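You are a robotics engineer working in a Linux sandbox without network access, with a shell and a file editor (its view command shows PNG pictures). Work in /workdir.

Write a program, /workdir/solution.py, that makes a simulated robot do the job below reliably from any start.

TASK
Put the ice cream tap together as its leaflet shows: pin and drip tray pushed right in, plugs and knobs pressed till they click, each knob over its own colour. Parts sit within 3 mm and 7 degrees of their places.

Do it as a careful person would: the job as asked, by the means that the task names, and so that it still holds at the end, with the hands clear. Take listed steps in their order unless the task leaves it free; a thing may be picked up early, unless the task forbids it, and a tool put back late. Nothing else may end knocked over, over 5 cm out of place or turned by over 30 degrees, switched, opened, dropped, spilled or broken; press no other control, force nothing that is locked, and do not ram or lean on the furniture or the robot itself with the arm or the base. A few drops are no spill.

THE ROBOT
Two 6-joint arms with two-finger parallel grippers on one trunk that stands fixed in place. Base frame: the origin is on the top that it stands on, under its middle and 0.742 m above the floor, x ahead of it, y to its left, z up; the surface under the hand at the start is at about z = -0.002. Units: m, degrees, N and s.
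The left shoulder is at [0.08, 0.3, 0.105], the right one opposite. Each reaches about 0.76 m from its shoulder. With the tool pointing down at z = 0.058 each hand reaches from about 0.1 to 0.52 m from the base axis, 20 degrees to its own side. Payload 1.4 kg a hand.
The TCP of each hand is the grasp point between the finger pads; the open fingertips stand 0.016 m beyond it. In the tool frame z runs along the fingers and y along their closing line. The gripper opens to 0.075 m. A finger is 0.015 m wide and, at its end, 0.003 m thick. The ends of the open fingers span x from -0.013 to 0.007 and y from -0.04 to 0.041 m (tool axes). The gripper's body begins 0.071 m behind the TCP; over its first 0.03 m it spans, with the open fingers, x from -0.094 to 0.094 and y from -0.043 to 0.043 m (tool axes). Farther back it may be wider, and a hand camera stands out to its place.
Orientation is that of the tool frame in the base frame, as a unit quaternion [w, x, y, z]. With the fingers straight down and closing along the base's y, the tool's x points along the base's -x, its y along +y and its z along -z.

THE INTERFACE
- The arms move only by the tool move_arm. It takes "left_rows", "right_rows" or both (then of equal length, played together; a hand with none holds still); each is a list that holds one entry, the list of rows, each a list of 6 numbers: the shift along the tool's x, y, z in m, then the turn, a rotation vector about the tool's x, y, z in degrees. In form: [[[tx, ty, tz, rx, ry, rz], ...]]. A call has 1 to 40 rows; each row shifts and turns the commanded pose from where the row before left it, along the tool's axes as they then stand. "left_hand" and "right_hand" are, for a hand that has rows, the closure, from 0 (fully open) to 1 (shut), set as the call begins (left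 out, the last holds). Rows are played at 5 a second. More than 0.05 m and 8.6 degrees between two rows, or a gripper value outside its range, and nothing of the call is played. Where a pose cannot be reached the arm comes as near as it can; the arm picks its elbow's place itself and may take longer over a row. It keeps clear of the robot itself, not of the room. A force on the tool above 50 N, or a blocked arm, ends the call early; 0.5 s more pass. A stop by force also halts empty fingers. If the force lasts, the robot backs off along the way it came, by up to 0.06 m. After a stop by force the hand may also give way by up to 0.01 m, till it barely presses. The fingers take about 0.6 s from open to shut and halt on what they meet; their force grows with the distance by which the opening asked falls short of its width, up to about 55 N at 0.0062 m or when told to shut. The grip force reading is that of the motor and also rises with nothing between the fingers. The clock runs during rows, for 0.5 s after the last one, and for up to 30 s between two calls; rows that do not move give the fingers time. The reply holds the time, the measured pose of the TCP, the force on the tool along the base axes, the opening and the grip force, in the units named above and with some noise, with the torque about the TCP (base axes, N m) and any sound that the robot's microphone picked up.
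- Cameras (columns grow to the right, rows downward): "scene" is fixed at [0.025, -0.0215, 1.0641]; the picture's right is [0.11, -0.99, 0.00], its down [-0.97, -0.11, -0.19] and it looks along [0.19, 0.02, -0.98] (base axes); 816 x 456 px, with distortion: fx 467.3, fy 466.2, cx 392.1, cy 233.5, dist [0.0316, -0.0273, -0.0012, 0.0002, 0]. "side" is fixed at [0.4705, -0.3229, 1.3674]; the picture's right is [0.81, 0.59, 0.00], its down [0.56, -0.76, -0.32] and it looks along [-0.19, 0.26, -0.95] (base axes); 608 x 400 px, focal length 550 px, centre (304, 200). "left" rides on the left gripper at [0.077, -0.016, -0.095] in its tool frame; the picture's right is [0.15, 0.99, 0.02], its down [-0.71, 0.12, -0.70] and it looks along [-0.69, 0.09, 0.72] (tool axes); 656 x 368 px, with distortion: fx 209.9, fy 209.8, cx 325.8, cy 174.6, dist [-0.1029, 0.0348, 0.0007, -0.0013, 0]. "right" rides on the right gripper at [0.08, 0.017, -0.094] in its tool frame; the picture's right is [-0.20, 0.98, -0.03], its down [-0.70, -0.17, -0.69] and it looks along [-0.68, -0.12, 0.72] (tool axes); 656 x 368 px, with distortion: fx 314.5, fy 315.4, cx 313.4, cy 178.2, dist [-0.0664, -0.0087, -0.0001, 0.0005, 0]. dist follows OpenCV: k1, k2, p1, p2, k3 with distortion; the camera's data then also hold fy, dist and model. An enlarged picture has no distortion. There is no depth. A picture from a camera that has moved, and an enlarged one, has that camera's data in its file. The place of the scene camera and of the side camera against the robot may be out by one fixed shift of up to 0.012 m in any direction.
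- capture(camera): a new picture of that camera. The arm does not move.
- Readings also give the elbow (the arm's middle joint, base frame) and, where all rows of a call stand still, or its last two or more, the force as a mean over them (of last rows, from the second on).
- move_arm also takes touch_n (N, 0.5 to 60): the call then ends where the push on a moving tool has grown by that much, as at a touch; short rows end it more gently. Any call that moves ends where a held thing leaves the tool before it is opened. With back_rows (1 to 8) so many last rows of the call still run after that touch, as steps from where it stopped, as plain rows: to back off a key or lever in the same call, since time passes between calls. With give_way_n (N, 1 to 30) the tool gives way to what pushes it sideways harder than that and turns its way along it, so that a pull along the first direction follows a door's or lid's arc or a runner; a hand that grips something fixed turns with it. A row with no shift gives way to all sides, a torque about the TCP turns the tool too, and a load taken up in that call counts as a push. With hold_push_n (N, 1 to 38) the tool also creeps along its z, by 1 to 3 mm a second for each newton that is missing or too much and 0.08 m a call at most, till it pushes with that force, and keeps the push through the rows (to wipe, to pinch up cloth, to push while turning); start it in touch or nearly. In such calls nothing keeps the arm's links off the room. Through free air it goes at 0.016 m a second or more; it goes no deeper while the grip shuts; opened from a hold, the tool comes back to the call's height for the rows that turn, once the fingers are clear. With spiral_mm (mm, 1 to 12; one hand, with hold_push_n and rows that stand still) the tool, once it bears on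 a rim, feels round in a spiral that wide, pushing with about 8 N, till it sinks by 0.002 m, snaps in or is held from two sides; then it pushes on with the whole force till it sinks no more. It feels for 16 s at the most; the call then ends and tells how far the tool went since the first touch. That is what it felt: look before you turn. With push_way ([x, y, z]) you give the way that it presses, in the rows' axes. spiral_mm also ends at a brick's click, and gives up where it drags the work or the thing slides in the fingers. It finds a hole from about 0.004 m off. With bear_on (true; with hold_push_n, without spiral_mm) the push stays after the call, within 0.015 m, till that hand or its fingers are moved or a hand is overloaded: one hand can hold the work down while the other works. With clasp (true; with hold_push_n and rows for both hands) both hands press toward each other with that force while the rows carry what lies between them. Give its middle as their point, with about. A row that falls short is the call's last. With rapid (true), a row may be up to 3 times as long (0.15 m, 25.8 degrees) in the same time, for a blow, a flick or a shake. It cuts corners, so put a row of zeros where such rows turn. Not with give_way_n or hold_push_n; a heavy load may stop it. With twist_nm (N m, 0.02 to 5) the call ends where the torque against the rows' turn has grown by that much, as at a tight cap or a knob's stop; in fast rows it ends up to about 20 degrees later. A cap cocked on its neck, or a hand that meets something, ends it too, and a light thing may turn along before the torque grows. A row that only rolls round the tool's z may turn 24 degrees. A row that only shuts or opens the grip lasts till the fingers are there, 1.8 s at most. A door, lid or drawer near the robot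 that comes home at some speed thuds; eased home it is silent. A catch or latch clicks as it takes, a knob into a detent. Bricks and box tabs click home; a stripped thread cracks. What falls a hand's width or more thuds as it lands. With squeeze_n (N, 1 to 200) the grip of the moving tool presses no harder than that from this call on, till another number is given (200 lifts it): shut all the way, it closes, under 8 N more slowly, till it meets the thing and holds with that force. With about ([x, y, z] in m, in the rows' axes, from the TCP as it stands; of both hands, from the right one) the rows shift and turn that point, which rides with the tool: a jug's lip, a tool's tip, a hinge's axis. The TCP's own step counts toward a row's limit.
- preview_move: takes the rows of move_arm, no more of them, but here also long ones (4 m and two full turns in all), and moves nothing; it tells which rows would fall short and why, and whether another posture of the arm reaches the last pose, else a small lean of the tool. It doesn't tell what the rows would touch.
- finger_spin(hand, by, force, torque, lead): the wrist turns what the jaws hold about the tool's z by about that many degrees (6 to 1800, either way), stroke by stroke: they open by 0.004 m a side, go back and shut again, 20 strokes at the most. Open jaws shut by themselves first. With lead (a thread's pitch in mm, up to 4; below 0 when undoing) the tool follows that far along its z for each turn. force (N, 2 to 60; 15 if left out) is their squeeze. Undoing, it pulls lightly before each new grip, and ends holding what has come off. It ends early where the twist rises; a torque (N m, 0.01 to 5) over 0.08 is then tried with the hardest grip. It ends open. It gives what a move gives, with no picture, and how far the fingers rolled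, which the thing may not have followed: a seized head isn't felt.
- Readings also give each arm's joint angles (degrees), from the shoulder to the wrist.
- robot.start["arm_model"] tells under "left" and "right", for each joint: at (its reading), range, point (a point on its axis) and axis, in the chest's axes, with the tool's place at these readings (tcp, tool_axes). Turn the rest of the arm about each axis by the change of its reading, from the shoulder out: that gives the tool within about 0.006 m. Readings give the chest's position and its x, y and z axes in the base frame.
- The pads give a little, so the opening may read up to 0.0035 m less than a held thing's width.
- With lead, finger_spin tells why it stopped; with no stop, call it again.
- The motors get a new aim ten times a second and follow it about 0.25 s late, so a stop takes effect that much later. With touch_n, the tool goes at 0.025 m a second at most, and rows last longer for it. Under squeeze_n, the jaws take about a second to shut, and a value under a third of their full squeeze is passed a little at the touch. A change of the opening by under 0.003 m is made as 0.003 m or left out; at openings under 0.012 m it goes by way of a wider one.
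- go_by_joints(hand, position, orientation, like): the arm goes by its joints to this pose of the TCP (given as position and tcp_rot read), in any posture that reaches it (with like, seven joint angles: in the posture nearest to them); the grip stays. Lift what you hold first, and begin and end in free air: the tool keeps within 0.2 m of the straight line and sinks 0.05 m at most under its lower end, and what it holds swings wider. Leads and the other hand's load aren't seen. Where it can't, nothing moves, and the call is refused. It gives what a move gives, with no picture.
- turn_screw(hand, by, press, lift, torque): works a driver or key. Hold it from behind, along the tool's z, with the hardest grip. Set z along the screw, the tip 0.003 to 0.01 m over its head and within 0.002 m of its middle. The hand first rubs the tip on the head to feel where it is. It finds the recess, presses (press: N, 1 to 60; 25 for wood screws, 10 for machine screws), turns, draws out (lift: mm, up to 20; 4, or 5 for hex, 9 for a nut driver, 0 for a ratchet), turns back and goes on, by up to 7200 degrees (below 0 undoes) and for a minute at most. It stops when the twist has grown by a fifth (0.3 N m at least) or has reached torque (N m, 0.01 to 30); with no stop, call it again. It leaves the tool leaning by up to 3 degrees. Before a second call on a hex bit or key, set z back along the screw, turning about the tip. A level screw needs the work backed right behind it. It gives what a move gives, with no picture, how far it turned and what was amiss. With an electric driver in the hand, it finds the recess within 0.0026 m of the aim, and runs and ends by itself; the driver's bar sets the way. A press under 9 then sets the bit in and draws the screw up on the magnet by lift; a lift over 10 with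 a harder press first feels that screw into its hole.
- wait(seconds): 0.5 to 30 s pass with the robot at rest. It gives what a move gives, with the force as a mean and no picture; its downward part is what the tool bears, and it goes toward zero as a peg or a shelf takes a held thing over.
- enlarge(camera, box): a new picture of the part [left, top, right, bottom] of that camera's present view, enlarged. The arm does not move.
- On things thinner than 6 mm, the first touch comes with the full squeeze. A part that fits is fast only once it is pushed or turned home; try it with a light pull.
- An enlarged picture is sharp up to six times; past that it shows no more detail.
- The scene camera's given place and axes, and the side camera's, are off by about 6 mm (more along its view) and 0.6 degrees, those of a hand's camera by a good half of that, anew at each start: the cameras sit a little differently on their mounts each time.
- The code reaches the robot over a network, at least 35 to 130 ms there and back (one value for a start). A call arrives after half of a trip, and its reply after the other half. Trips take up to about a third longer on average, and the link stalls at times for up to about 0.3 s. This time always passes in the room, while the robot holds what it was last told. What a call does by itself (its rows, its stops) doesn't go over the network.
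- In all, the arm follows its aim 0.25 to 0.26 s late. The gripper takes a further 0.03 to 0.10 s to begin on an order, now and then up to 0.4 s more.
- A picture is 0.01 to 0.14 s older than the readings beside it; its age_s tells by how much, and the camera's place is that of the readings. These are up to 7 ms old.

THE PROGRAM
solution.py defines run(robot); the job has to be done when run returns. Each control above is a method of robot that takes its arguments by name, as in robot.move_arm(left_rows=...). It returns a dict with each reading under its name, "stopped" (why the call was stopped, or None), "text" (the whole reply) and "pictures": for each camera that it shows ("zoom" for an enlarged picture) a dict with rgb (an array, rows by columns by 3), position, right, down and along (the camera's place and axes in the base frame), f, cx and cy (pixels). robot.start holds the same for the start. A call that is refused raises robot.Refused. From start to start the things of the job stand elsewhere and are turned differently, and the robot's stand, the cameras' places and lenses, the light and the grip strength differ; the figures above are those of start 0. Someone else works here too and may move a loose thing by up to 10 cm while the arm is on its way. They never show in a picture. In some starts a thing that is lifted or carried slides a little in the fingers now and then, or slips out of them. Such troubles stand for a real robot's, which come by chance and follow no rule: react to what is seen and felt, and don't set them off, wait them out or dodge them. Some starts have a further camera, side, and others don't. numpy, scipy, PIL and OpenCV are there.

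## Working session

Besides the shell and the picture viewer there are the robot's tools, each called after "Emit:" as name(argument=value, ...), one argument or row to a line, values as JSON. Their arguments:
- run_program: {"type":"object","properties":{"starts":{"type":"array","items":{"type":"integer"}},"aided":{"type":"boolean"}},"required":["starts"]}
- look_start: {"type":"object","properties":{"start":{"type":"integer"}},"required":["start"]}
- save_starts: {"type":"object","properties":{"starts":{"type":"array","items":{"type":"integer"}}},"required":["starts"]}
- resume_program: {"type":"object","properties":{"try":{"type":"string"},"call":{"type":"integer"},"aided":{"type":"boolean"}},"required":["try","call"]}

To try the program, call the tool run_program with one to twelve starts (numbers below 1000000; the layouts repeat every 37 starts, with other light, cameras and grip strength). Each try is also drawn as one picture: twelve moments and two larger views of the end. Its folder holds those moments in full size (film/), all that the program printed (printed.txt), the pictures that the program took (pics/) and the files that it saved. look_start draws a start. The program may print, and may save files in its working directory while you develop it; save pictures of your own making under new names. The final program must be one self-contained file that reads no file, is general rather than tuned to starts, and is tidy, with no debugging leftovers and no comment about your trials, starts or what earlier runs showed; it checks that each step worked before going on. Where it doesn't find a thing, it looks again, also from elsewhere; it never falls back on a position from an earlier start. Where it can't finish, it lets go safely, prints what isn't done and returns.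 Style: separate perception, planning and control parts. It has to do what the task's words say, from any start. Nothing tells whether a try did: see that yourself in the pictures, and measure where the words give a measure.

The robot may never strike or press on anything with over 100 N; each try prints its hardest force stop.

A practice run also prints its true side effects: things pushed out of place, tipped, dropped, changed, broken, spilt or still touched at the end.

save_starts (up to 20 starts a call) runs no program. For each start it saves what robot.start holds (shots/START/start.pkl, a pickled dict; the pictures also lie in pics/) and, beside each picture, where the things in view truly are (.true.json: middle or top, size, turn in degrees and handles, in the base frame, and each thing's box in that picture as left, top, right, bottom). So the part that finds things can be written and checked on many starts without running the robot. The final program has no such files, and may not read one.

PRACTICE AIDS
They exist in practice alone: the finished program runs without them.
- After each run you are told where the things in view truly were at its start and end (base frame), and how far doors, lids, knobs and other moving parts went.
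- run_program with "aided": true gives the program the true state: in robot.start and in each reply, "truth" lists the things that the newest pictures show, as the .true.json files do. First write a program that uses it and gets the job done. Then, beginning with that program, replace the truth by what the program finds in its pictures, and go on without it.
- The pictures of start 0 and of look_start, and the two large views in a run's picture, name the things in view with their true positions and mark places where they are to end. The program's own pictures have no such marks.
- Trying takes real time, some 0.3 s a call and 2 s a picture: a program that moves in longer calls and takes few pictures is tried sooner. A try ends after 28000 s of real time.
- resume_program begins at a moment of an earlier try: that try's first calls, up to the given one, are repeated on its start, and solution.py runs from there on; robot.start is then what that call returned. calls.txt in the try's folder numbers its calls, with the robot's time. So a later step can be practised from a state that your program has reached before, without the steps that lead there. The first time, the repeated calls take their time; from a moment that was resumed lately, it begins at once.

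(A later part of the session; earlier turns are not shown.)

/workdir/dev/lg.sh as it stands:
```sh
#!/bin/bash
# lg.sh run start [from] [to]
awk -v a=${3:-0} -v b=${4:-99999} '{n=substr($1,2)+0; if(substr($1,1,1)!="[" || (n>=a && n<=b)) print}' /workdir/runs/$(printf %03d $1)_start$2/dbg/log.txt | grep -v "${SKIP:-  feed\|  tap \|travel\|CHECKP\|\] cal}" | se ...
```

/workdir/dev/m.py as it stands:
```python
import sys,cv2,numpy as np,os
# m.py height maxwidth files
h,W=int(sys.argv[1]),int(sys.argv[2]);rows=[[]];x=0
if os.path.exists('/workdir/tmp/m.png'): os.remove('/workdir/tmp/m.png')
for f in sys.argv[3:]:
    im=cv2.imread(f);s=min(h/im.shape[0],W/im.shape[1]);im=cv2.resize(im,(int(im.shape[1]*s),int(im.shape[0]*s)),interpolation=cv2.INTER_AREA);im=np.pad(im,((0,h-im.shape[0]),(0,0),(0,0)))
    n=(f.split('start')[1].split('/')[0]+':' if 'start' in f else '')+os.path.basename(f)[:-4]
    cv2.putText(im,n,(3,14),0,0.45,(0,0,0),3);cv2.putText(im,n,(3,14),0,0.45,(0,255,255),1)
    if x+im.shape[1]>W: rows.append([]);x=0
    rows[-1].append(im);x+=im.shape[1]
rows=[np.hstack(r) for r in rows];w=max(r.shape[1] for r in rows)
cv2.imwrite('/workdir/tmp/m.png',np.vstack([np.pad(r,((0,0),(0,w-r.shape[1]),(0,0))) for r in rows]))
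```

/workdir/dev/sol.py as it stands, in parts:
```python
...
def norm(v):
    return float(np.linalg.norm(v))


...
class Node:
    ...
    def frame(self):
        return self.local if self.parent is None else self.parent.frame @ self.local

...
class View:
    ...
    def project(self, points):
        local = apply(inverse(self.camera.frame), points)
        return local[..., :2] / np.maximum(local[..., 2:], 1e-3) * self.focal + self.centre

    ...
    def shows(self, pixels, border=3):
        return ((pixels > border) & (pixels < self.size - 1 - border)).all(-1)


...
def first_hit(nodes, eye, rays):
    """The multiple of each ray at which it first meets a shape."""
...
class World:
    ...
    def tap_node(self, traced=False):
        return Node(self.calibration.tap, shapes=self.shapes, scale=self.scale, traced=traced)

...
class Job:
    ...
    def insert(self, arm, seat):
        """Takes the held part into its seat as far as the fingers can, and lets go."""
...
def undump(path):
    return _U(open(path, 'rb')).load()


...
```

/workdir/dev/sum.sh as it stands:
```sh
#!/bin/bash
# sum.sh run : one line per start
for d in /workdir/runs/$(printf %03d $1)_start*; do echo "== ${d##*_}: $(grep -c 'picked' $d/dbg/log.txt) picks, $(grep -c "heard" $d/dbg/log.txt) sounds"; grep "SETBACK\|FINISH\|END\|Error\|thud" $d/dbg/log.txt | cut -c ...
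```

Emit:
run_program(
  starts=[49,53,54,55,74,75,76,77,78,79,80,81],
)

```text
start 49: the program ran to its end; ended at 1490 s after 984 calls; force stops 0; side effects: none; picture: runs/025_start49/film.png
truly, at the start (base frame, m): draw valve middle [0.307, 0.234, 0.038], turned -111.0 degrees; draw lever middle [0.366, -0.393, 0.027], turned -48.0 degrees; draw valve middle [0.501, -0.194, 0.038], turned 45.0 degrees; draw lever middle [0.319, 0.09, 0.027], turned 28.0 degrees; draw valve middle [0.514, -0.1, 0.038], turned 21.0 degrees; draw lever middle [0.438, -0.209, 0.027], turned 118.0 degrees; pivot pin middle [0.422, -0.276, 0.001], turned -171.0 degrees; drip tray middle [0.194, -0.043, 0.004], turned 87.0 degrees; lever knob middle [0.426, 0.089, 0.007], turned 159.0 degrees; lever knob middle [0.196, 0.105, 0.007], turned 48.0 degrees; lever knob middle [0.38, 0.172, 0.007], turned -112.0 degrees; bleed plug middle [0.289, 0.177, 0.004], turned 49.0 degrees; bleed plug middle [0.48, 0.248, 0.004], turned 175.0 degrees; sump filter middle [0.405, 0.292, 0.024], turned 141.0 degrees; rinse jet middle [0.426, 0.369, 0.002], turned 132.0 degrees; rinse jet middle [0.342, 0.358, 0.002], turned 62.0 degrees
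truly, at the end (base frame, m): draw valve middle [0.403, -0.006, 0.101], turned -130.0 degrees; draw lever middle [0.384, -0.12, 0.143], turned -86.0 degrees; draw valve middle [0.411, -0.118, 0.101], turned 24.0 degrees; draw lever middle [0.376, -0.009, 0.143], turned -86.0 degrees; draw valve middle [0.407, -0.062, 0.101], turned -23.0 degrees; draw lever middle [0.381, -0.064, 0.143], turned -86.0 degrees; pivot pin middle [0.374, -0.079, 0.12], turned -86.0 degrees; drip tray middle [0.364, -0.063, 0.012], turned 94.0 degrees; lever knob middle [0.368, -0.009, 0.184], turned -177.0 degrees; lever knob middle [0.373, -0.064, 0.184], turned 110.0 degrees; lever knob middle [0.377, -0.121, 0.184], turned 154.0 degrees; bleed plug middle [0.443, -0.003, 0.108], turned 76.0 degrees; bleed plug middle [0.451, -0.115, 0.108], turned -83.0 degrees; thumb nut middle [0.349, -0.472, 0.094], turned -87.0 degrees; pump cover middle [0.352, -0.53, 0.068], turned -87.0 degrees; roller retainer middle [0.358, -0.53, 0.069], turned -87.0 degrees
The tap is put together.

start 53: the program ran to its end; ended at 1524 s after 1035 calls; force stops 1, the hardest at 50 N; side effects: none; picture: runs/025_start53/film.png
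truly, at the start (base frame, m): draw valve middle [0.266, -0.206, 0.034], turned -91.0 degrees; draw lever middle [0.16, 0.126, 0.023], turned 91.0 degrees; draw valve middle [0.229, 0.081, 0.034], turned 169.0 degrees; draw lever middle [0.382, 0.096, 0.023], turned 27.0 degrees; draw valve middle [0.28, 0.213, 0.034], turned 106.0 degrees; draw lever middle [0.159, -0.229, 0.023], turned 134.0 degrees; pivot pin middle [0.299, -0.25, 0.0], turned 169.0 degrees; drip tray middle [0.151, -0.099, 0.003], turned -114.0 degrees; lever knob middle [0.294, 0.161, 0.005], turned -104.0 degrees; lever knob middle [0.246, 0.152, 0.009], turned 94.0 degrees; lever knob middle [0.379, 0.161, 0.005], turned -179.0 degrees; bleed plug middle [0.355, 0.255, 0.003], turned -95.0 degrees; bleed plug middle [0.419, 0.258, 0.003], turned -21.0 degrees; spindle nut middle [0.353, 0.342, 0.003], turned 74.0 degrees; sump filter middle [0.476, 0.355, 0.022], turned 96.0 degrees; rinse jet middle [0.391, 0.415, 0.003], turned 40.0 degrees
truly, at the end (base frame, m): draw valve middle [0.345, -0.096, 0.091], turned -106.0 degrees; draw lever middle [0.335, 0.009, 0.129], turned -98.0 degrees; draw valve middle [0.352, -0.044, 0.091], turned 105.0 degrees; draw lever middle [0.328, -0.042, 0.129], turned -97.0 degrees; draw valve middle [0.359, 0.006, 0.091], turned 160.0 degrees; draw lever middle [0.321, -0.093, 0.129], turned -98.0 degrees; pivot pin middle [0.319, -0.054, 0.108], turned -98.0 degrees; drip tray middle [0.313, -0.04, 0.01], turned -98.0 degrees; lever knob middle [0.328, 0.01, 0.168], turned 172.0 degrees; lever knob middle [0.321, -0.041, 0.168], turned 39.0 degrees; lever knob middle [0.314, -0.092, 0.168], turned -174.0 degrees; bleed plug middle [0.395, 0.001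, 0.097], turned 63.0 degrees; bleed plug middle [0.381, -0.101, 0.097], turned 67.0 degrees; thumb nut middle [0.192, -0.393, 0.095], turned -89.0 degrees; pump cover middle [0.193, -0.452, 0.069], turned -89.0 degrees; thumb nut middle [0.193, -0.511, 0.095], turned -89.0 degrees
Setback: the right arm was stopped: stopped in row 4 (right hand): the force on the tool passed its limit at 50 N (the readings are from after the stop); the commanded pose is now the measured one
The tap is put together.

start 54: the program ran to its end; ended at 1281 s after 915 calls; force stops 0; side effects: none; picture: runs/025_start54/film.png
truly, at the start (base frame, m): draw valve middle [0.177, 0.011, 0.031], turned -20.0 degrees; draw lever middle [0.461, 0.008, 0.02], turned -137.0 degrees; draw valve middle [0.487, -0.309, 0.031], turned 65.0 degrees; draw lever middle [0.207, -0.331, 0.02], turned 37.0 degrees; draw valve middle [0.246, -0.121, 0.031], turned 159.0 degrees; draw lever middle [0.396, 0.041, 0.02], turned 50.0 degrees; pivot pin middle [0.359, -0.317, -0.003], turned -160.0 degrees; drip tray middle [0.111, -0.121, 0.0], turned 120.0 degrees; lever knob middle [0.357, 0.105, 0.002], turned -161.0 degrees; lever knob middle [0.444, 0.093, 0.002], turned -164.0 degrees; lever knob middle [0.329, 0.05, 0.002], turned 152.0 degrees; bleed plug middle [0.216, 0.095, 0.0], turned -74.0 degrees; bleed plug middle [0.532, 0.16, 0.0], turned -18.0 degrees; sump filter middle [0.416, 0.269, 0.021], turned 42.0 degrees; ice cream tap middle [0.36, -0.12, 0.053], turned -84.0 degrees; rinse jet middle [0.328, 0.322, 0.0], turned 130.0 degrees
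truly, at the end (base frame, m): draw valve middle [0.379, -0.169, 0.088], turned -68.0 degrees; draw lever middle [0.35, -0.12, 0.126], turned -85.0 degrees; draw valve middle [0.369, -0.067, 0.088], turned 153.0 degrees; draw lever middle [0.355, -0.17, 0.126], turned -84.0 degrees; draw valve middle [0.374, -0.118, 0.088], turned 152.0 degrees; draw lever middle [0.345, -0.069, 0.126], turned -85.0 degrees; pivot pin middle [0.345, -0.134, 0.105], turned -84.0 degrees; drip tray middle [0.335, -0.12, 0.007], turned -84.0 degrees; lever knob middle [0.339, -0.07, 0.164], turned 156.0 degrees; lever knob middle [0.343, -0.121, 0.164], turned 157.0 degrees; lever knob middle [0.348, -0.171, 0.164], turned 171.0 degrees; bleed plug middle [0.416, -0.165, 0.094], turned -99.0 degrees; bleed plug middle [0.406, -0.064, 0.094], turned 68.0 degrees; thumb nut middle [0.257, -0.503, 0.096], turned -100.0 degrees; pump cover middle [0.246, -0.563, 0.069], turned -100.0 degrees; roller retainer middle [0.252, -0.564, 0.07], turned -100.0 degrees
The tap is put together.

start 55: the program ran to its end; ended at 1727 s after 1116 calls; force stops 0; side effects: none; picture: runs/025_start55/film.png
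truly, at the start (base frame, m): draw valve middle [0.138, 0.071, 0.036], turned -16.0 degrees; draw lever middle [0.149, 0.218, 0.025], turned -128.0 degrees; draw valve middle [0.389, -0.164, 0.036], turned -106.0 degrees; draw lever middle [0.484, -0.044, 0.025], turned 118.0 degrees; draw valve middle [0.195, 0.079, 0.036], turned 145.0 degrees; draw lever middle [0.38, 0.151, 0.025], turned 109.0 degrees; pivot pin middle [0.381, -0.224, 0.0], turned -170.0 degrees; drip tray middle [0.227, -0.044, 0.003], turned -83.0 degrees; lever knob middle [0.461, 0.132, 0.006], turned -38.0 degrees; lever knob middle [0.302, 0.156, 0.006], turned -106.0 degrees; lever knob middle [0.233, 0.156, 0.006], turned -155.0 degrees; bleed plug middle [0.376, 0.189, 0.004], turned 19.0 degrees; bleed plug middle [0.464, 0.297, 0.004], turned 51.0 degrees; sump filter middle [0.434, 0.376, 0.023], turned 66.0 degrees; pump roller middle [0.301, -0.345, 0.005], turned 101.0 degrees; spindle nut middle [0.271, 0.286, 0.003], turned 119.0 degrees
truly, at the end (base frame, m): draw valve middle [0.371, 0.037, 0.097], turned 9.0 degrees; draw lever middle [0.35, -0.02, 0.138], turned -85.0 degrees; draw valve middle [0.375, -0.017, 0.097], turned 180.0 degrees; draw lever middle [0.355, -0.074, 0.138], turned -85.0 degrees; draw valve middle [0.38, -0.072, 0.097], turned 85.0 degrees; draw lever middle [0.345, 0.034, 0.138], turned -85.0 degrees; pivot pin middle [0.344, -0.034, 0.116], turned -85.0 degrees; drip tray middle [0.334, -0.021, 0.011], turned -85.0 degrees; lever knob middle [0.338, 0.034, 0.179], turned -177.0 degrees; lever knob middle [0.343, -0.02, 0.179], turned 64.0 degrees; lever knob middle [0.347, -0.075, 0.179], turned 170.0 degrees; bleed plug middle [0.419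, -0.068, 0.104], turned 91.0 degrees; bleed plug middle [0.41, 0.04, 0.104], turned 80.0 degrees; thumb nut middle [0.219, -0.395, 0.095], turned -50.0 degrees; thumb nut middle [0.295, -0.485, 0.095], turned -50.0 degrees; pump cover middle [0.257, -0.44, 0.069], turned -50.0 degrees
Setback: the berry knob is not where it was
The tap is put together.

start 74: the program ran to its end; ended at 1339 s after 918 calls; force stops 0; side effects: none; picture: runs/025_start74/film.png
truly, at the start (base frame, m): draw valve middle [0.157, 0.192, 0.041], turned -23.0 degrees; draw lever middle [0.191, 0.241, 0.03], turned 77.0 degrees; draw valve middle [0.434, 0.16, 0.041], turned 148.0 degrees; draw lever middle [0.126, -0.024, 0.03], turned -4.0 degrees; draw valve middle [0.331, -0.132, 0.041], turned 38.0 degrees; draw lever middle [0.505, -0.099, 0.03], turned -20.0 degrees; pivot pin middle [0.385, -0.19, 0.005], turned -172.0 degrees; drip tray middle [0.228, 0.001, 0.008], turned -73.0 degrees; lever knob middle [0.44, 0.299, 0.015], turned 136.0 degrees; lever knob middle [0.286, 0.232, 0.011], turned 29.0 degrees; lever knob middle [0.248, 0.164, 0.011], turned 163.0 degrees; bleed plug middle [0.197, -0.158, 0.017], turned 73.0 degrees; bleed plug middle [0.37, 0.171, 0.008], turned -67.0 degrees; spindle nut middle [0.287, 0.335, 0.009], turned 130.0 degrees; sump filter middle [0.356, 0.428, 0.026], turned 149.0 degrees; pump roller middle [0.301, -0.432, 0.055], turned 138.0 degrees
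truly, at the end (base frame, m): draw valve middle [0.376, 0.073, 0.102], turned 2.0 degrees; draw lever middle [0.361, 0.015, 0.142], turned -79.0 degrees; draw valve middle [0.386, 0.02, 0.102], turned -117.0 degrees; draw lever middle [0.351, 0.068, 0.142], turned -79.0 degrees; draw valve middle [0.396, -0.033, 0.102], turned -7.0 degrees; draw lever middle [0.371, -0.038, 0.142], turned -79.0 degrees; pivot pin middle [0.357, 0.0, 0.12], turned -79.0 degrees; drip tray middle [0.345, 0.013, 0.016], turned -79.0 degrees; lever knob middle [0.344, 0.067, 0.182], turned 80.0 degrees; lever knob middle [0.354, 0.014, 0.182], turned 176.0 degrees; lever knob middle [0.364, -0.039, 0.182], turned -168.0 degrees; bleed plug middle [0.435, -0.026, 0.108], turned -34.0 degrees; bleed plug middle [0.414, 0.081, 0.108], turned 101.0 degrees; thumb nut middle [0.242, -0.41, 0.1], turned -42.0 degrees; pump cover middle [0.286, -0.449, 0.074], turned -42.0 degrees; thumb nut middle [0.33, -0.488, 0.1], turned -42.0 degrees
The tap is put together.

start 75: the program ran to its end; ended at 1348 s after 924 calls; force stops 0; side effects: none; picture: runs/025_start75/film.png
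truly, at the start (base frame, m): draw valve middle [0.181, 0.241, 0.036], turned -163.0 degrees; draw lever middle [0.319, 0.325, 0.025], turned 22.0 degrees; draw valve middle [0.547, 0.313, 0.036], turned -54.0 degrees; draw lever middle [0.401, -0.09, 0.025], turned -33.0 degrees; draw valve middle [0.162, 0.124, 0.036], turned -24.0 degrees; draw lever middle [0.347, -0.235, 0.025], turned -171.0 degrees; pivot pin middle [0.399, -0.146, -0.001], turned -161.0 degrees; drip tray middle [0.216, 0.014, 0.002], turned -81.0 degrees; lever knob middle [0.389, 0.274, 0.005], turned -154.0 degrees; lever knob middle [0.369, 0.21, 0.009], turned 121.0 degrees; lever knob middle [0.45, 0.237, 0.005], turned 28.0 degrees; bleed plug middle [0.24, 0.357, 0.003], turned 159.0 degrees; bleed plug middle [0.24, 0.286, 0.003], turned -87.0 degrees; thumb nut middle [0.336, -0.343, 0.093], turned -107.0 degrees; sump filter middle [0.432, 0.382, 0.021], turned 118.0 degrees; worn roller middle [0.314, -0.377, 0.049], turned 73.0 degrees
truly, at the end (base frame, m): draw valve middle [0.397, 0.102, 0.098], turned -168.0 degrees; draw lever middle [0.37, 0.101, 0.139], turned -87.0 degrees; draw valve middle [0.403, -0.008, 0.098], turned 7.0 degrees; draw lever middle [0.374, 0.046, 0.139], turned -87.0 degrees; draw valve middle [0.4, 0.047, 0.098], turned 15.0 degrees; draw lever middle [0.376, -0.01, 0.139], turned -87.0 degrees; pivot pin middle [0.367, 0.031, 0.116], turned -87.0 degrees; drip tray middle [0.358, 0.045, 0.01], turned -87.0 degrees; lever knob middle [0.363, 0.1, 0.18], turned 78.0 degrees; lever knob middle [0.367, 0.046, 0.18], turned 163.0 degrees; lever knob middle [0.369, -0.01, 0.18], turned 152.0 degrees; bleed plug middle [0.443, -0.007, 0.104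], turned -102.0 degrees; bleed plug middle [0.437, 0.104, 0.104], turned 71.0 degrees; thumb nut middle [0.302, -0.455, 0.093], turned -107.0 degrees; thumb nut middle [0.336, -0.343, 0.093], turned -107.0 degrees; pump cover middle [0.319, -0.399, 0.068], turned -107.0 degrees
The tap is put together.

start 76: the program ran to its end; ended at 1279 s after 882 calls; force stops 0; side effects: none; picture: runs/025_start76/film.png
truly, at the start (base frame, m): draw valve middle [0.161, 0.088, 0.033], turned 163.0 degrees; draw lever middle [0.366, -0.194, 0.023], turned -79.0 degrees; draw valve middle [0.425, -0.192, 0.033], turned 36.0 degrees; draw lever middle [0.13, -0.167, 0.023], turned 35.0 degrees; draw valve middle [0.399, 0.167, 0.033], turned 121.0 degrees; draw lever middle [0.471, 0.059, 0.023], turned -56.0 degrees; pivot pin middle [0.365, -0.243, -0.003], turned -179.0 degrees; drip tray middle [0.146, -0.024, 0.001], turned 177.0 degrees; lever knob middle [0.195, 0.165, 0.003], turned -149.0 degrees; lever knob middle [0.369, 0.206, 0.003], turned -123.0 degrees; lever knob middle [0.342, 0.148, 0.003], turned 159.0 degrees; bleed plug middle [0.155, 0.244, 0.001], turned 155.0 degrees; bleed plug middle [0.237, 0.256, 0.001], turned 37.0 degrees; sump filter middle [0.399, 0.311, 0.021], turned 89.0 degrees; spindle nut middle [0.332, 0.284, 0.0], turned 62.0 degrees; rinse jet middle [0.415, 0.411, 0.0], turned 146.0 degrees
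truly, at the end (base frame, m): draw valve middle [0.372, -0.093, 0.095], turned 93.0 degrees; draw lever middle [0.347, -0.093, 0.136], turned -89.0 degrees; draw valve middle [0.372, -0.038, 0.095], turned 18.0 degrees; draw lever middle [0.346, -0.039, 0.136], turned -89.0 degrees; draw valve middle [0.371, 0.017, 0.095], turned 172.0 degrees; draw lever middle [0.346, 0.016, 0.136], turned -89.0 degrees; pivot pin middle [0.339, -0.053, 0.113], turned -89.0 degrees; drip tray middle [0.33, -0.039, 0.009], turned -89.0 degrees; lever knob middle [0.338, 0.016, 0.177], turned 76.0 degrees; lever knob middle [0.339, -0.039, 0.177], turned 92.0 degrees; lever knob middle [0.339, -0.093, 0.177], turned -168.0 degrees; bleed plug middle [0.41, 0.017, 0.102], turned 77.0 degrees; bleed plug middle [0.412, -0.092, 0.102], turned 79.0 degrees; thumb nut middle [0.218, -0.424, 0.09], turned -54.0 degrees; pump cover middle [0.251, -0.471, 0.065], turned -54.0 degrees; thumb nut middle [0.285, -0.518, 0.09], turned -54.0 degrees
The tap is put together.

start 77: the program ran to its end; ended at 1659 s after 1107 calls; force stops 0; side effects: none; picture: runs/025_start77/film.png
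truly, at the start (base frame, m): draw valve middle [0.18, -0.22, 0.038], turned 115.0 degrees; draw lever middle [0.314, 0.131, 0.027], turned 6.0 degrees; draw valve middle [0.277, -0.379, 0.038], turned 42.0 degrees; draw lever middle [0.15, 0.18, 0.027], turned 158.0 degrees; draw valve middle [0.323, 0.231, 0.038], turned 118.0 degrees; draw lever middle [0.421, -0.222, 0.027], turned 83.0 degrees; pivot pin middle [0.359, -0.286, 0.002], turned 160.0 degrees; drip tray middle [0.169, -0.023, 0.005], turned 81.0 degrees; lever knob middle [0.44, 0.054, 0.012], turned 56.0 degrees; lever knob middle [0.509, 0.111, 0.008], turned 129.0 degrees; lever knob middle [0.358, 0.123, 0.008], turned -44.0 degrees; bleed plug middle [0.542, 0.154, 0.005], turned 120.0 degrees; bleed plug middle [0.399, 0.21, 0.005], turned 81.0 degrees; spindle nut middle [0.4, 0.287, 0.005], turned 134.0 degrees; rinse jet middle [0.396, 0.337, 0.004], turned 116.0 degrees; sump filter middle [0.483, 0.267, 0.023], turned 59.0 degrees
truly, at the end (base frame, m): draw valve middle [0.399, -0.083, 0.101], turned 115.0 degrees; draw lever middle [0.363, -0.132, 0.142], turned -101.0 degrees; draw valve middle [0.388, -0.137, 0.101], turned 116.0 degrees; draw lever middle [0.384, -0.024, 0.142], turned -101.0 degrees; draw valve middle [0.409, -0.028, 0.101], turned 163.0 degrees; draw lever middle [0.374, -0.078, 0.142], turned -99.0 degrees; pivot pin middle [0.364, -0.09, 0.119], turned -101.0 degrees; drip tray middle [0.358, -0.074, 0.013], turned 79.0 degrees; lever knob middle [0.377, -0.022, 0.183], turned 144.0 degrees; lever knob middle [0.367, -0.076, 0.183], turned 145.0 degrees; lever knob middle [0.356, -0.131, 0.183], turned -175.0 degrees; bleed plug middle [0.428, -0.144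, 0.107], turned -102.0 degrees; bleed plug middle [0.449, -0.036, 0.107], turned -4.0 degrees; thumb nut middle [0.203, -0.43, 0.102], turned -116.0 degrees; pump cover middle [0.175, -0.485, 0.074], turned -116.0 degrees; roller retainer middle [0.181, -0.488, 0.075], turned -116.0 degrees
Setback: the plug is not where it was
The tap is put together.

start 78: the program ran to its end; ended at 1430 s after 874 calls; force stops 0; side effects: none; picture: runs/025_start78/film.png
truly, at the start (base frame, m): draw valve middle [0.508, -0.162, 0.034], turned -20.0 degrees; draw lever middle [0.252, -0.02, 0.023], turned -81.0 degrees; draw valve middle [0.226, 0.054, 0.034], turned 125.0 degrees; draw lever middle [0.495, -0.123, 0.023], turned 124.0 degrees; draw valve middle [0.379, 0.162, 0.034], turned 127.0 degrees; draw lever middle [0.496, 0.343, 0.023], turned 179.0 degrees; pivot pin middle [0.394, -0.166, -0.001], turned -175.0 degrees; drip tray middle [0.15, 0.034, 0.002], turned 103.0 degrees; lever knob middle [0.442, 0.266, 0.009], turned 108.0 degrees; lever knob middle [0.476, 0.151, 0.004], turned 75.0 degrees; lever knob middle [0.247, 0.144, 0.004], turned 22.0 degrees; bleed plug middle [0.201, 0.215, 0.002], turned 97.0 degrees; bleed plug middle [0.296, 0.294, 0.002], turned 48.0 degrees; sump filter middle [0.371, 0.336, 0.02], turned 86.0 degrees; thumb nut middle [0.293, -0.359, 0.098], turned -74.0 degrees; pump roller middle [0.333, -0.411, 0.052], turned 106.0 degrees
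truly, at the end (base frame, m): draw valve middle [0.385, 0.028, 0.094], turned 75.0 degrees; draw lever middle [0.368, -0.028, 0.134], turned -82.0 degrees; draw valve middle [0.393, -0.024, 0.094], turned 67.0 degrees; draw lever middle [0.36, 0.025, 0.134], turned -82.0 degrees; draw valve middle [0.377, 0.081, 0.094], turned -138.0 degrees; draw lever middle [0.353, 0.078, 0.134], turned -82.0 degrees; pivot pin middle [0.355, 0.01, 0.112], turned -82.0 degrees; drip tray middle [0.15, 0.034, 0.002], turned 103.0 degrees; lever knob middle [0.442, 0.266, 0.009], turned 108.0 degrees; lever knob middle [0.508, 0.084, 0.005], turned 4.0 degrees; lever knob middle [0.361, -0.029, 0.174], turned 146.0 degrees; bleed plug middle [0.416, 0.087, 0.101], turned 91.0 degrees; bleed plug middle [0.431, -0.019, 0.101], turned 66.0 degrees; thumb nut middle [0.293, -0.359, 0.098], turned -74.0 degrees; thumb nut middle [0.328, -0.476, 0.098], turned -74.0 degrees; pump cover middle [0.311, -0.418, 0.071], turned -74.0 degrees
Setback: the berry knob is not where it was
Setback: the berry knob cannot be brought to its seat
Setback: the berry knob cannot be brought to its seat
Setback: the berry knob cannot be brought to its seat
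Not done: vanilla knob, berry knob, drip tray

start 79: the program ran to its end; ended at 1447 s after 988 calls; force stops 0; side effects: none; picture: runs/025_start79/film.png
truly, at the start (base frame, m): draw valve middle [0.268, 0.063, 0.039], turned -87.0 degrees; draw lever middle [0.177, 0.086, 0.029], turned -148.0 degrees; draw valve middle [0.418, -0.158, 0.039], turned -15.0 degrees; draw lever middle [0.46, 0.198, 0.029], turned -114.0 degrees; draw valve middle [0.511, 0.0, 0.039], turned -75.0 degrees; draw lever middle [0.367, 0.129, 0.029], turned -28.0 degrees; pivot pin middle [0.419, -0.242, 0.004], turned -162.0 degrees; drip tray middle [0.271, -0.089, 0.008], turned -78.0 degrees; lever knob middle [0.28, 0.118, 0.01], turned -168.0 degrees; lever knob middle [0.31, 0.156, 0.01], turned -49.0 degrees; lever knob middle [0.454, 0.14, 0.01], turned -131.0 degrees; bleed plug middle [0.243, 0.157, 0.008], turned -11.0 degrees; bleed plug middle [0.389, 0.248, 0.008], turned -32.0 degrees; sump filter middle [0.365, 0.316, 0.024], turned 131.0 degrees; thumb nut middle [0.391, -0.424, 0.101], turned -74.0 degrees; pump roller middle [0.339, -0.316, 0.01], turned 97.0 degrees
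truly, at the end (base frame, m): draw valve middle [0.422, -0.078, 0.098], turned -92.0 degrees; draw lever middle [0.385, -0.033, 0.137], turned -76.0 degrees; draw valve middle [0.409, -0.027, 0.098], turned -86.0 degrees; draw lever middle [0.372, 0.017, 0.137], turned -75.0 degrees; draw valve middle [0.396, 0.023, 0.098], turned 31.0 degrees; draw lever middle [0.398, -0.084, 0.137], turned -76.0 degrees; pivot pin middle [0.382, -0.048, 0.115], turned -76.0 degrees; drip tray middle [0.37, -0.035, 0.015], turned -76.0 degrees; lever knob middle [0.365, 0.016, 0.176], turned 74.0 degrees; lever knob middle [0.378, -0.035, 0.176], turned 165.0 degrees; lever knob middle [0.391, -0.086, 0.176], turned 151.0 degrees; bleed plug middle [0.458, -0.069, 0.104], turned 84.0 degrees; bleed plug middle [0.433, 0.033, 0.104], turned 89.0 degrees; thumb nut middle [0.391, -0.424, 0.101], turned -74.0 degrees; pump cover middle [0.408, -0.482, 0.075], turned -74.0 degrees; roller retainer middle [0.413, -0.48, 0.076], turned -74.0 degrees
The tap is put together.

start 80: the program ran to its end; ended at 1626 s after 1028 calls; force stops 0; side effects: none; picture: runs/025_start80/film.png
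truly, at the start (base frame, m): draw valve middle [0.315, 0.082, 0.036], turned -175.0 degrees; draw lever middle [0.547, -0.13, 0.025], turned -30.0 degrees; draw valve middle [0.213, 0.034, 0.036], turned 171.0 degrees; draw lever middle [0.295, 0.147, 0.025], turned -133.0 degrees; draw valve middle [0.31, -0.205, 0.036], turned 178.0 degrees; draw lever middle [0.394, -0.208, 0.025], turned -174.0 degrees; pivot pin middle [0.421, -0.278, 0.0], turned -163.0 degrees; drip tray middle [0.207, -0.159, 0.003], turned -90.0 degrees; lever knob middle [0.254, 0.088, 0.006], turned -118.0 degrees; lever knob middle [0.433, 0.145, 0.006], turned 118.0 degrees; lever knob middle [0.45, 0.254, 0.006], turned 49.0 degrees; bleed plug middle [0.338, 0.193, 0.004], turned -105.0 degrees; bleed plug middle [0.383, 0.22, 0.004], turned -68.0 degrees; sump filter middle [0.433, 0.359, 0.021], turned 116.0 degrees; spindle nut middle [0.317, 0.315, 0.004], turned 109.0 degrees; rinse jet middle [0.367, 0.379, 0.002], turned 95.0 degrees
truly, at the end (base frame, m): draw valve middle [0.41, 0.003, 0.096], turned -170.0 degrees; draw lever middle [0.394, -0.055, 0.136], turned -79.0 degrees; draw valve middle [0.429, -0.102, 0.096], turned 145.0 degrees; draw lever middle [0.385, -0.002, 0.136], turned -80.0 degrees; draw valve middle [0.419, -0.05, 0.096], turned 145.0 degrees; draw lever middle [0.404, -0.108, 0.136], turned -79.0 degrees; pivot pin middle [0.39, -0.07, 0.114], turned -79.0 degrees; drip tray middle [0.379, -0.056, 0.011], turned -80.0 degrees; lever knob middle [0.378, -0.003, 0.176], turned 131.0 degrees; lever knob middle [0.387, -0.056, 0.176], turned 162.0 degrees; lever knob middle [0.397, -0.109, 0.176], turned -169.0 degrees; bleed plug middle [0.468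, -0.096, 0.103], turned 72.0 degrees; bleed plug middle [0.448, 0.01, 0.103], turned -120.0 degrees; thumb nut middle [0.346, -0.437, 0.1], turned -74.0 degrees; pump cover middle [0.363, -0.497, 0.073], turned -74.0 degrees; roller retainer middle [0.369, -0.495, 0.074], turned -74.0 degrees
Setback: the plug is not where it was
The tap is put together.

start 81: the program ran to its end; ended at 1821 s after 1186 calls; force stops 0; side effects: none; picture: runs/025_start81/film.png
truly, at the start (base frame, m): draw valve middle [0.129, -0.004, 0.043], turned -144.0 degrees; draw lever middle [0.2, 0.015, 0.031], turned 111.0 degrees; draw valve middle [0.15, -0.068, 0.043], turned -97.0 degrees; draw lever middle [0.381, -0.384, 0.031], turned -70.0 degrees; draw valve middle [0.131, -0.148, 0.043], turned -176.0 degrees; draw lever middle [0.324, 0.089, 0.031], turned -40.0 degrees; pivot pin middle [0.439, -0.314, 0.004], turned -174.0 degrees; drip tray middle [0.253, -0.128, 0.008], turned -80.0 degrees; lever knob middle [0.453, 0.119, 0.01], turned -30.0 degrees; lever knob middle [0.431, 0.072, 0.01], turned -103.0 degrees; lever knob middle [0.355, 0.026, 0.01], turned -89.0 degrees; bleed plug middle [0.27, 0.103, 0.008], turned 82.0 degrees; bleed plug middle [0.403, 0.197, 0.008], turned -25.0 degrees; sump filter middle [0.438, 0.25, 0.025], turned 61.0 degrees; rinse jet middle [0.359, 0.333, 0.006], turned 102.0 degrees; rinse jet middle [0.316, 0.293, 0.006], turned 62.0 degrees
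truly, at the end (base frame, m): draw valve middle [0.423, -0.114, 0.11], turned 180.0 degrees; draw lever middle [0.407, -0.177, 0.154], turned -79.0 degrees; draw valve middle [0.434, -0.172, 0.11], turned -174.0 degrees; draw lever middle [0.396, -0.119, 0.154], turned -79.0 degrees; draw valve middle [0.411, -0.055, 0.11], turned 169.0 degrees; draw lever middle [0.384, -0.061, 0.154], turned -79.0 degrees; pivot pin middle [0.391, -0.136, 0.13], turned -79.0 degrees; drip tray middle [0.378, -0.121, 0.016], turned -79.0 degrees; lever knob middle [0.376, -0.062, 0.199], turned 130.0 degrees; lever knob middle [0.388, -0.12, 0.199], turned -172.0 degrees; lever knob middle [0.399, -0.178, 0.199], turned 131.0 degrees; bleed plug middle [0.454, -0.047, 0.117], turned 102.0 degrees; bleed plug middle [0.476, -0.164, 0.117], turned -113.0 degrees; thumb nut middle [0.332, -0.498, 0.098], turned -46.0 degrees; rinse arm middle [0.307, 0.372, 0.008], turned -170.0 degrees; pump cover middle [0.373, -0.541, 0.072], turned -46.0 degrees
Setback: the tap is not seen by both hands
Setback: the plug is not seen in the fingers
The tap is put together.
```

```bash
cd /workdir && dev/sum.sh 25 | grep -v "END\|FINISH \[\]" | cut -c1-130; W=150 dev/lg.sh 25 78 690 900 | grep -v "stock\|checked\|seated" | head -20; ls runs/025_start78/dbg | tail -22 | tr '\n' ' '; ls runs/025_start78/film | tr '\n' ' '
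```

```text
== start49: 16 picks, 5 sounds
== start53: 14 picks, 5 sounds
[707 1037s] SETBACK the right arm was stopped: stopped in row 4 (right hand): the force on the tool passed its limit at 50 N (the 
== start54: 13 picks, 5 sounds
== start55: 17 picks, 5 sounds
[788 1228s] SETBACK the berry knob is not where it was
== start74: 13 picks, 5 sounds
== start75: 14 picks, 5 sounds
== start76: 13 picks, 5 sounds
== start77: 17 picks, 5 sounds
[337 516s] SETBACK the plug is not where it was
== start78: 11 picks, 3 sounds
[729 1103s] SETBACK the berry knob is not where it was
[779 1210s] SETBACK the berry knob cannot be brought to its seat
[825 1314s] SETBACK the berry knob cannot be brought to its seat
[872 1418s] SETBACK the berry knob cannot be brought to its seat
[874 1430s] FINISH ['vanilla knob', 'berry knob', 'drip tray']
== start79: 15 picks, 5 sounds
== start80: 14 picks, 5 sounds
[289 489s] SETBACK the plug is not where it was
== start81: 19 picks, 5 sounds
[56 120s] SETBACK the tap is not seen by both hands
[424 709s] SETBACK the plug is not seen in the fingers
[694 1049s] held 0.54 54 [-0.5 0.3 0.2 -0. 0.1 0.3] [81. 92. 99. -61. -34. -40. -73.]
[694 1049s] offset [1.4 0.85 0.355]
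[718 1085s] press 6.0 [-1. -0.5 2.3] [-2. -0.8 -6.6] [-0.1 0. -0.2]
[719 1086s] press 12.0 [-0.7 -0.7 7.4] [-2.9 -1.8 -8.1] [-0.1 0.5 -0.1]
[720 1088s] press 18.0 [-0.8 1.1 16.2] [-4.5 -3.3 -10.4] [-0.2 1.5 -0.1]
[721 1089s] !! move_arm {'heard': 'snap'}
[721 1089s] press 24.0 [-0.8 -1.1 20.4] [-5.6 -4.4 -13.8] [-0.3 2.1 -0. ]
[726 1094s] transfer berry knob [-33. 0. 170.8] left 4.9 lean 90 (72, ([0.149, -0.125, 0.008]), 0.024241837541855233, 0.01)
[729 1103s] recognise berry knob 0.0 1.0 [0.473 0.163 0.012] (0.01, ([10. , -9.7, 26.5, -85.4, -57.2, 85.5]))
[729 1103s] SETBACK the berry knob is not where it was
[779 1210s] SETBACK the berry knob cannot be brought to its seat
[825 1314s] SETBACK the berry knob cannot be brought to its seat
[867 1404s] renewed True [-0.17 0.83 -0.77 0.43 -0.76 -0.16]
[872 1418s] SETBACK the berry knob cannot be brought to its seat
[874 1430s] FINISH ['vanilla knob', 'berry knob', 'drip tray']
[874 1430s] END real 1527 cpu 192 pics 222
0694_watch_held.pkl 0701_ck.pkl 0701_seated.jpg 0701_watch_seated.pkl 0708_seated.jpg 0708_watch_seated.pkl 0726_ck.pkl 0726_seated.jpg 0726_watch_seated.pkl 0729_rec.jpg 0729_recognise.pkl 0779_ck.pkl 0779_map.png 0779_survey.pkl 0825_ck.pkl 0825_map.png 0825_survey.pkl 0872_ck.pkl 0872_map.png 0872_survey.pkl calls.txt log.txt 00_0s.png 01_39s.png 02_88s.png 03_159s.png 04_225s.png 05_315s.png 06_499s.png 07_699s.png 08_869s.png 09_1015s.png 10_1258s.png 11_1430s.png 
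```

```bash
cd /workdir && cat > dev/t_at.py <<'E'
import sys
sys.path.insert(0,'/workdir/dev')
from sol import *
w,views=undump(sys.argv[1]); p=np.array([float(sys.argv[2]),float(sys.argv[3]),w.table+0.02])
out=[]
for v in views:
    u=v.project(p); d=norm(p-v.camera.frame[:3,3])
    if v.shows(u,20) and first_hit([w.tap_node()]+v.gripper,v.camera.frame[:3,3],(p-v.camera.frame[:3,3])[None])[0]>1:
        r=int(0.11*v.focal/d)
        im=cv2.getRectSubPix(np.clip(v.rgb,0,255).astype(np.uint8),(2*r,2*r),tuple(u))
        out.append((d,cv2.resize(im,(370,370))))
out=[o[1] for o in sorted(out,key=lambda o:o[0])[:4]]
cv2.imwrite('tmp/at.png',np.hstack(out)[...,::-1])
E
python3 dev/t_at.py runs/025_start78/dbg/0779_survey.pkl 0.515 0.09; python3 dev/m.py 370 1500 tmp/at.png runs/025_start78/dbg/0779_map.png
```

```text
(no output)
```

View /workdir/tmp/m.png

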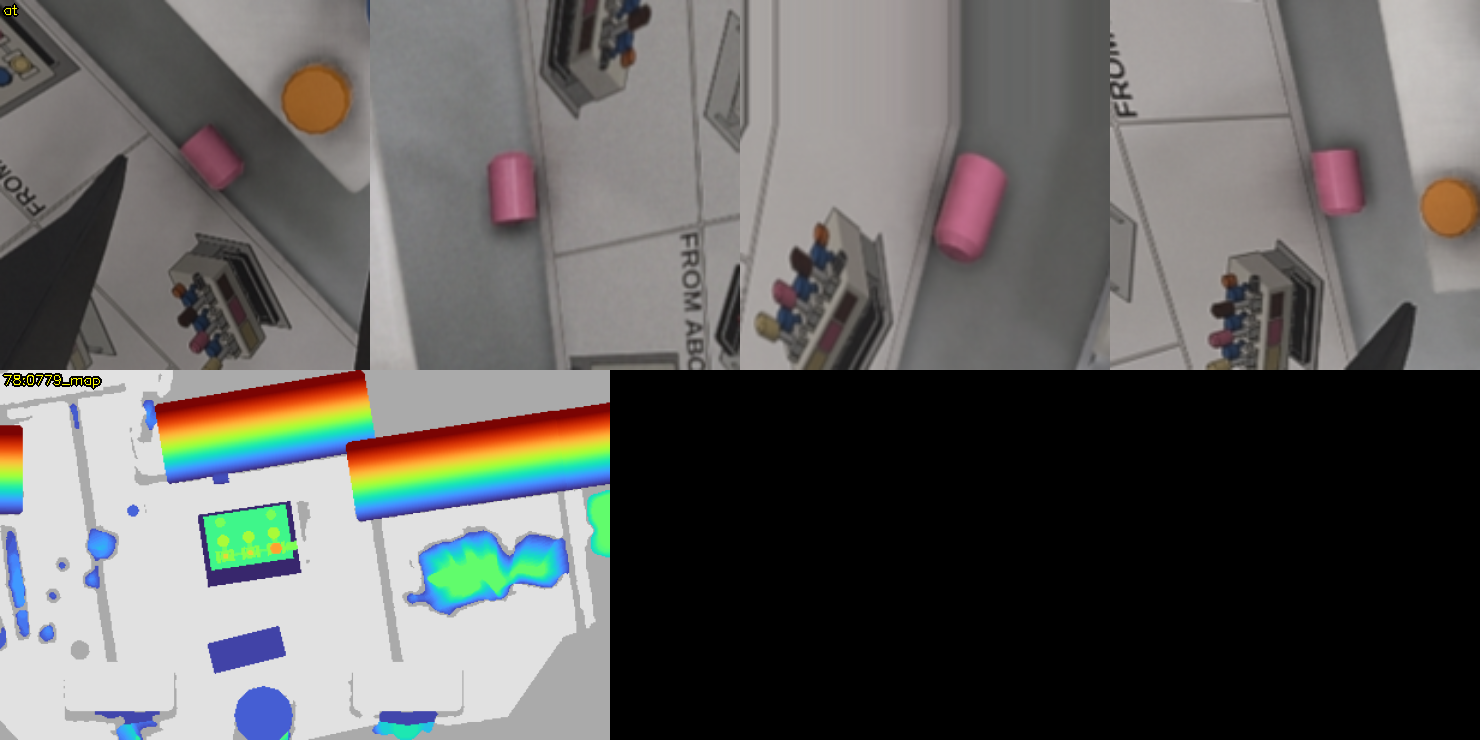

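```bash
cd /workdir && grep -n "aside" src/h_planning.py; cat dev/t_moved.py; grep -n "LEAFLET\|def \|class " src/f_table.py
```

```text
import sys,glob
sys.path.insert(0,'/workdir/dev')
from sol import *
import sol
cv2.setNumThreads(1)
rng=np.random.default_rng(int(sys.argv[1])); t0=time.time()
paths=sorted(glob.glob('/workdir/runs/02[12]_*/dbg/*_ck.pkl'))
class Stop(Exception): pass
sol.checkpoint=lambda j:None; sol.log=lambda *a:None
_res=sol.plan_rescue
used=[]
def res(*a): used.append(1); return _res(*a)
sol.plan_rescue=res
n=0
while time.time()-t0<float(sys.argv[2]):
    p=rng.choice(paths); job=undump(p); w=job.world
    step=next((s for s in job.steps if not all(x.done for x in s)),None)
    if step is None or any(x.part and not x.done for x in step): continue
    seats=[x for x in step if not x.part]; parts=w.loose(seats[0].kind)
    if not parts: continue
    part=parts[rng.integers(len(parts))]
    seats=[x for x in seats if x.kind is part.kind]
    if len(parts)>1:
        if rng.random()<.7: continue
        w.parts=[x for x in w.parts if x is part or x not in parts]; seats=seats[:1]
    h=w.heights(part)>0
    for arm in w.arms: h|=footprint(arm.kinematics.base + corners(-FOOT, FOOT))
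    m=part.middle(w.scale)
    for _ in range(50):
        f=shift(level(rng.uniform(0,7))*rng.uniform(.04,.1))@turned_about(part.frame,rot_about(2,rng.uniform(-1,1)*(3.14 if part.kind.radius<60 else .6)),m)
        if not (footprint(apply(f,part.kind.skin*w.scale*MM),.008)&h).any() and apply(f,part.kind.skin*w.scale*MM)[:,0].min()>0.03: break
    else: continue
    part.frame=f; used.clear(); info=[]
    def pick(tr):
        info.append(tr)
        arm=tr.arm; planned=tr.part.frame@tr.grasp; width=tr.width+2*tr.margin
        for a in w.arms: a.q=PARK*a.mirror
        peek=plan_peek(Space(w), arm, backed_off(planned, HOVER), apply(part.frame, part.kind.cover * w.scale * MM), width)
        ps=arm.joints_for(np.array([peek,backed_off(planned,HOVER),planned]))[0]
        for sw in (0,40):
            o=w.other(arm); o.q=(PARK+sw*DEG*np.eye(6)[0])*o.mirror
            sp=job.space_for(arm); r=sp.route(arm,arm.q,ps[0],width)
            if r and sp.from_other_arm(arm,np.vstack(r),None).min()>.002 and sp.from_other_arm(arm,ps,None).min()>.012: raise Stop
        raise Setback('no way %s'%bool(r))
    job.pick=pick; c=time.process_time(); n+=1
    try: job.fill(seats)
    except Stop: out='ok'
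    except Setback as e:
        out='FAIL '+str(e)
        job.pick=None
        with open('/workdir/tmp/moved_%s_%d.pkl'%(sys.argv[1],n),'wb') as fh: sol._P(fh).dump(job)
    print(n,p[14:-7],part.kind.name,part.middle(w.scale)[:2].round(3),'rescue'*len(used),info and round(float(info[0].cost),1),out,'%.0fs'%(time.process_time()-c),flush=True)
8:LEAFLET_WIDTH, LEAFLET_HEIGHT = 0.43, 0.28
11:def cell_of(points):
16:def place_of(cells, height):
21:def disc(radius):
26:def footprint(points, margin=0.0):
33:def from_above(view, image, height):
42:class Part:
45:    def __init__(self, kind, frame, support=1.0, evidence=0.0):
49:    def node(self, scale, spread=None):
52:    def skin(self, scale):
55:    def middle(self, scale):
59:def find_boards(points, table, tap):
76:        run = np.sort(run[np.argsort(np.abs((run - 300) * 0.005 - tap[:3, 3] @ along))[:int(LEAFLET_WIDTH / 0.005)]])
82:            ends[far] += (2 * far - 1) * max(LEAFLET_WIDTH - np.ptp(ends), 0)
84:                                    for z in (0, LEAFLET_HEIGHT)]))
85:            points = points[np.abs(points @ along - ends.mean()) > LEAFLET_WIDTH / 2 + 0.01]
91:class Overview:
94:    def __init__(self, views, tap, table, boards):
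113:    def unblocked(self, view, small):
120:    def plain_grey(small):
126:    def count(self, images, height):
129:    def sweep(self):
150:    def hull(self, tables):
157:    def heights(self, explained):
174:            heights[tuple(cells.T)] = 0.02 + LEAFLET_HEIGHT * (place_of(cells, 0) - board[0, 0]) @ rise / (rise @ rise)
178:    def glitter(small):
183:    def share(self, test, heights):
188:    def leads(self, kind, taken):
205:def resting_spread(frame, slide, turn, sink=1.0 * MM, tilt=0.5 * DEG):
210:def open_views(views, point, radius, blockers):
221:def match_part(kind, views, place, radius, scale, blockers, rests):
245:def refine_part(part, views, scale, blockers, reach):
255:def find_parts(overview, kind, wanted, scale, taken, rests):
```

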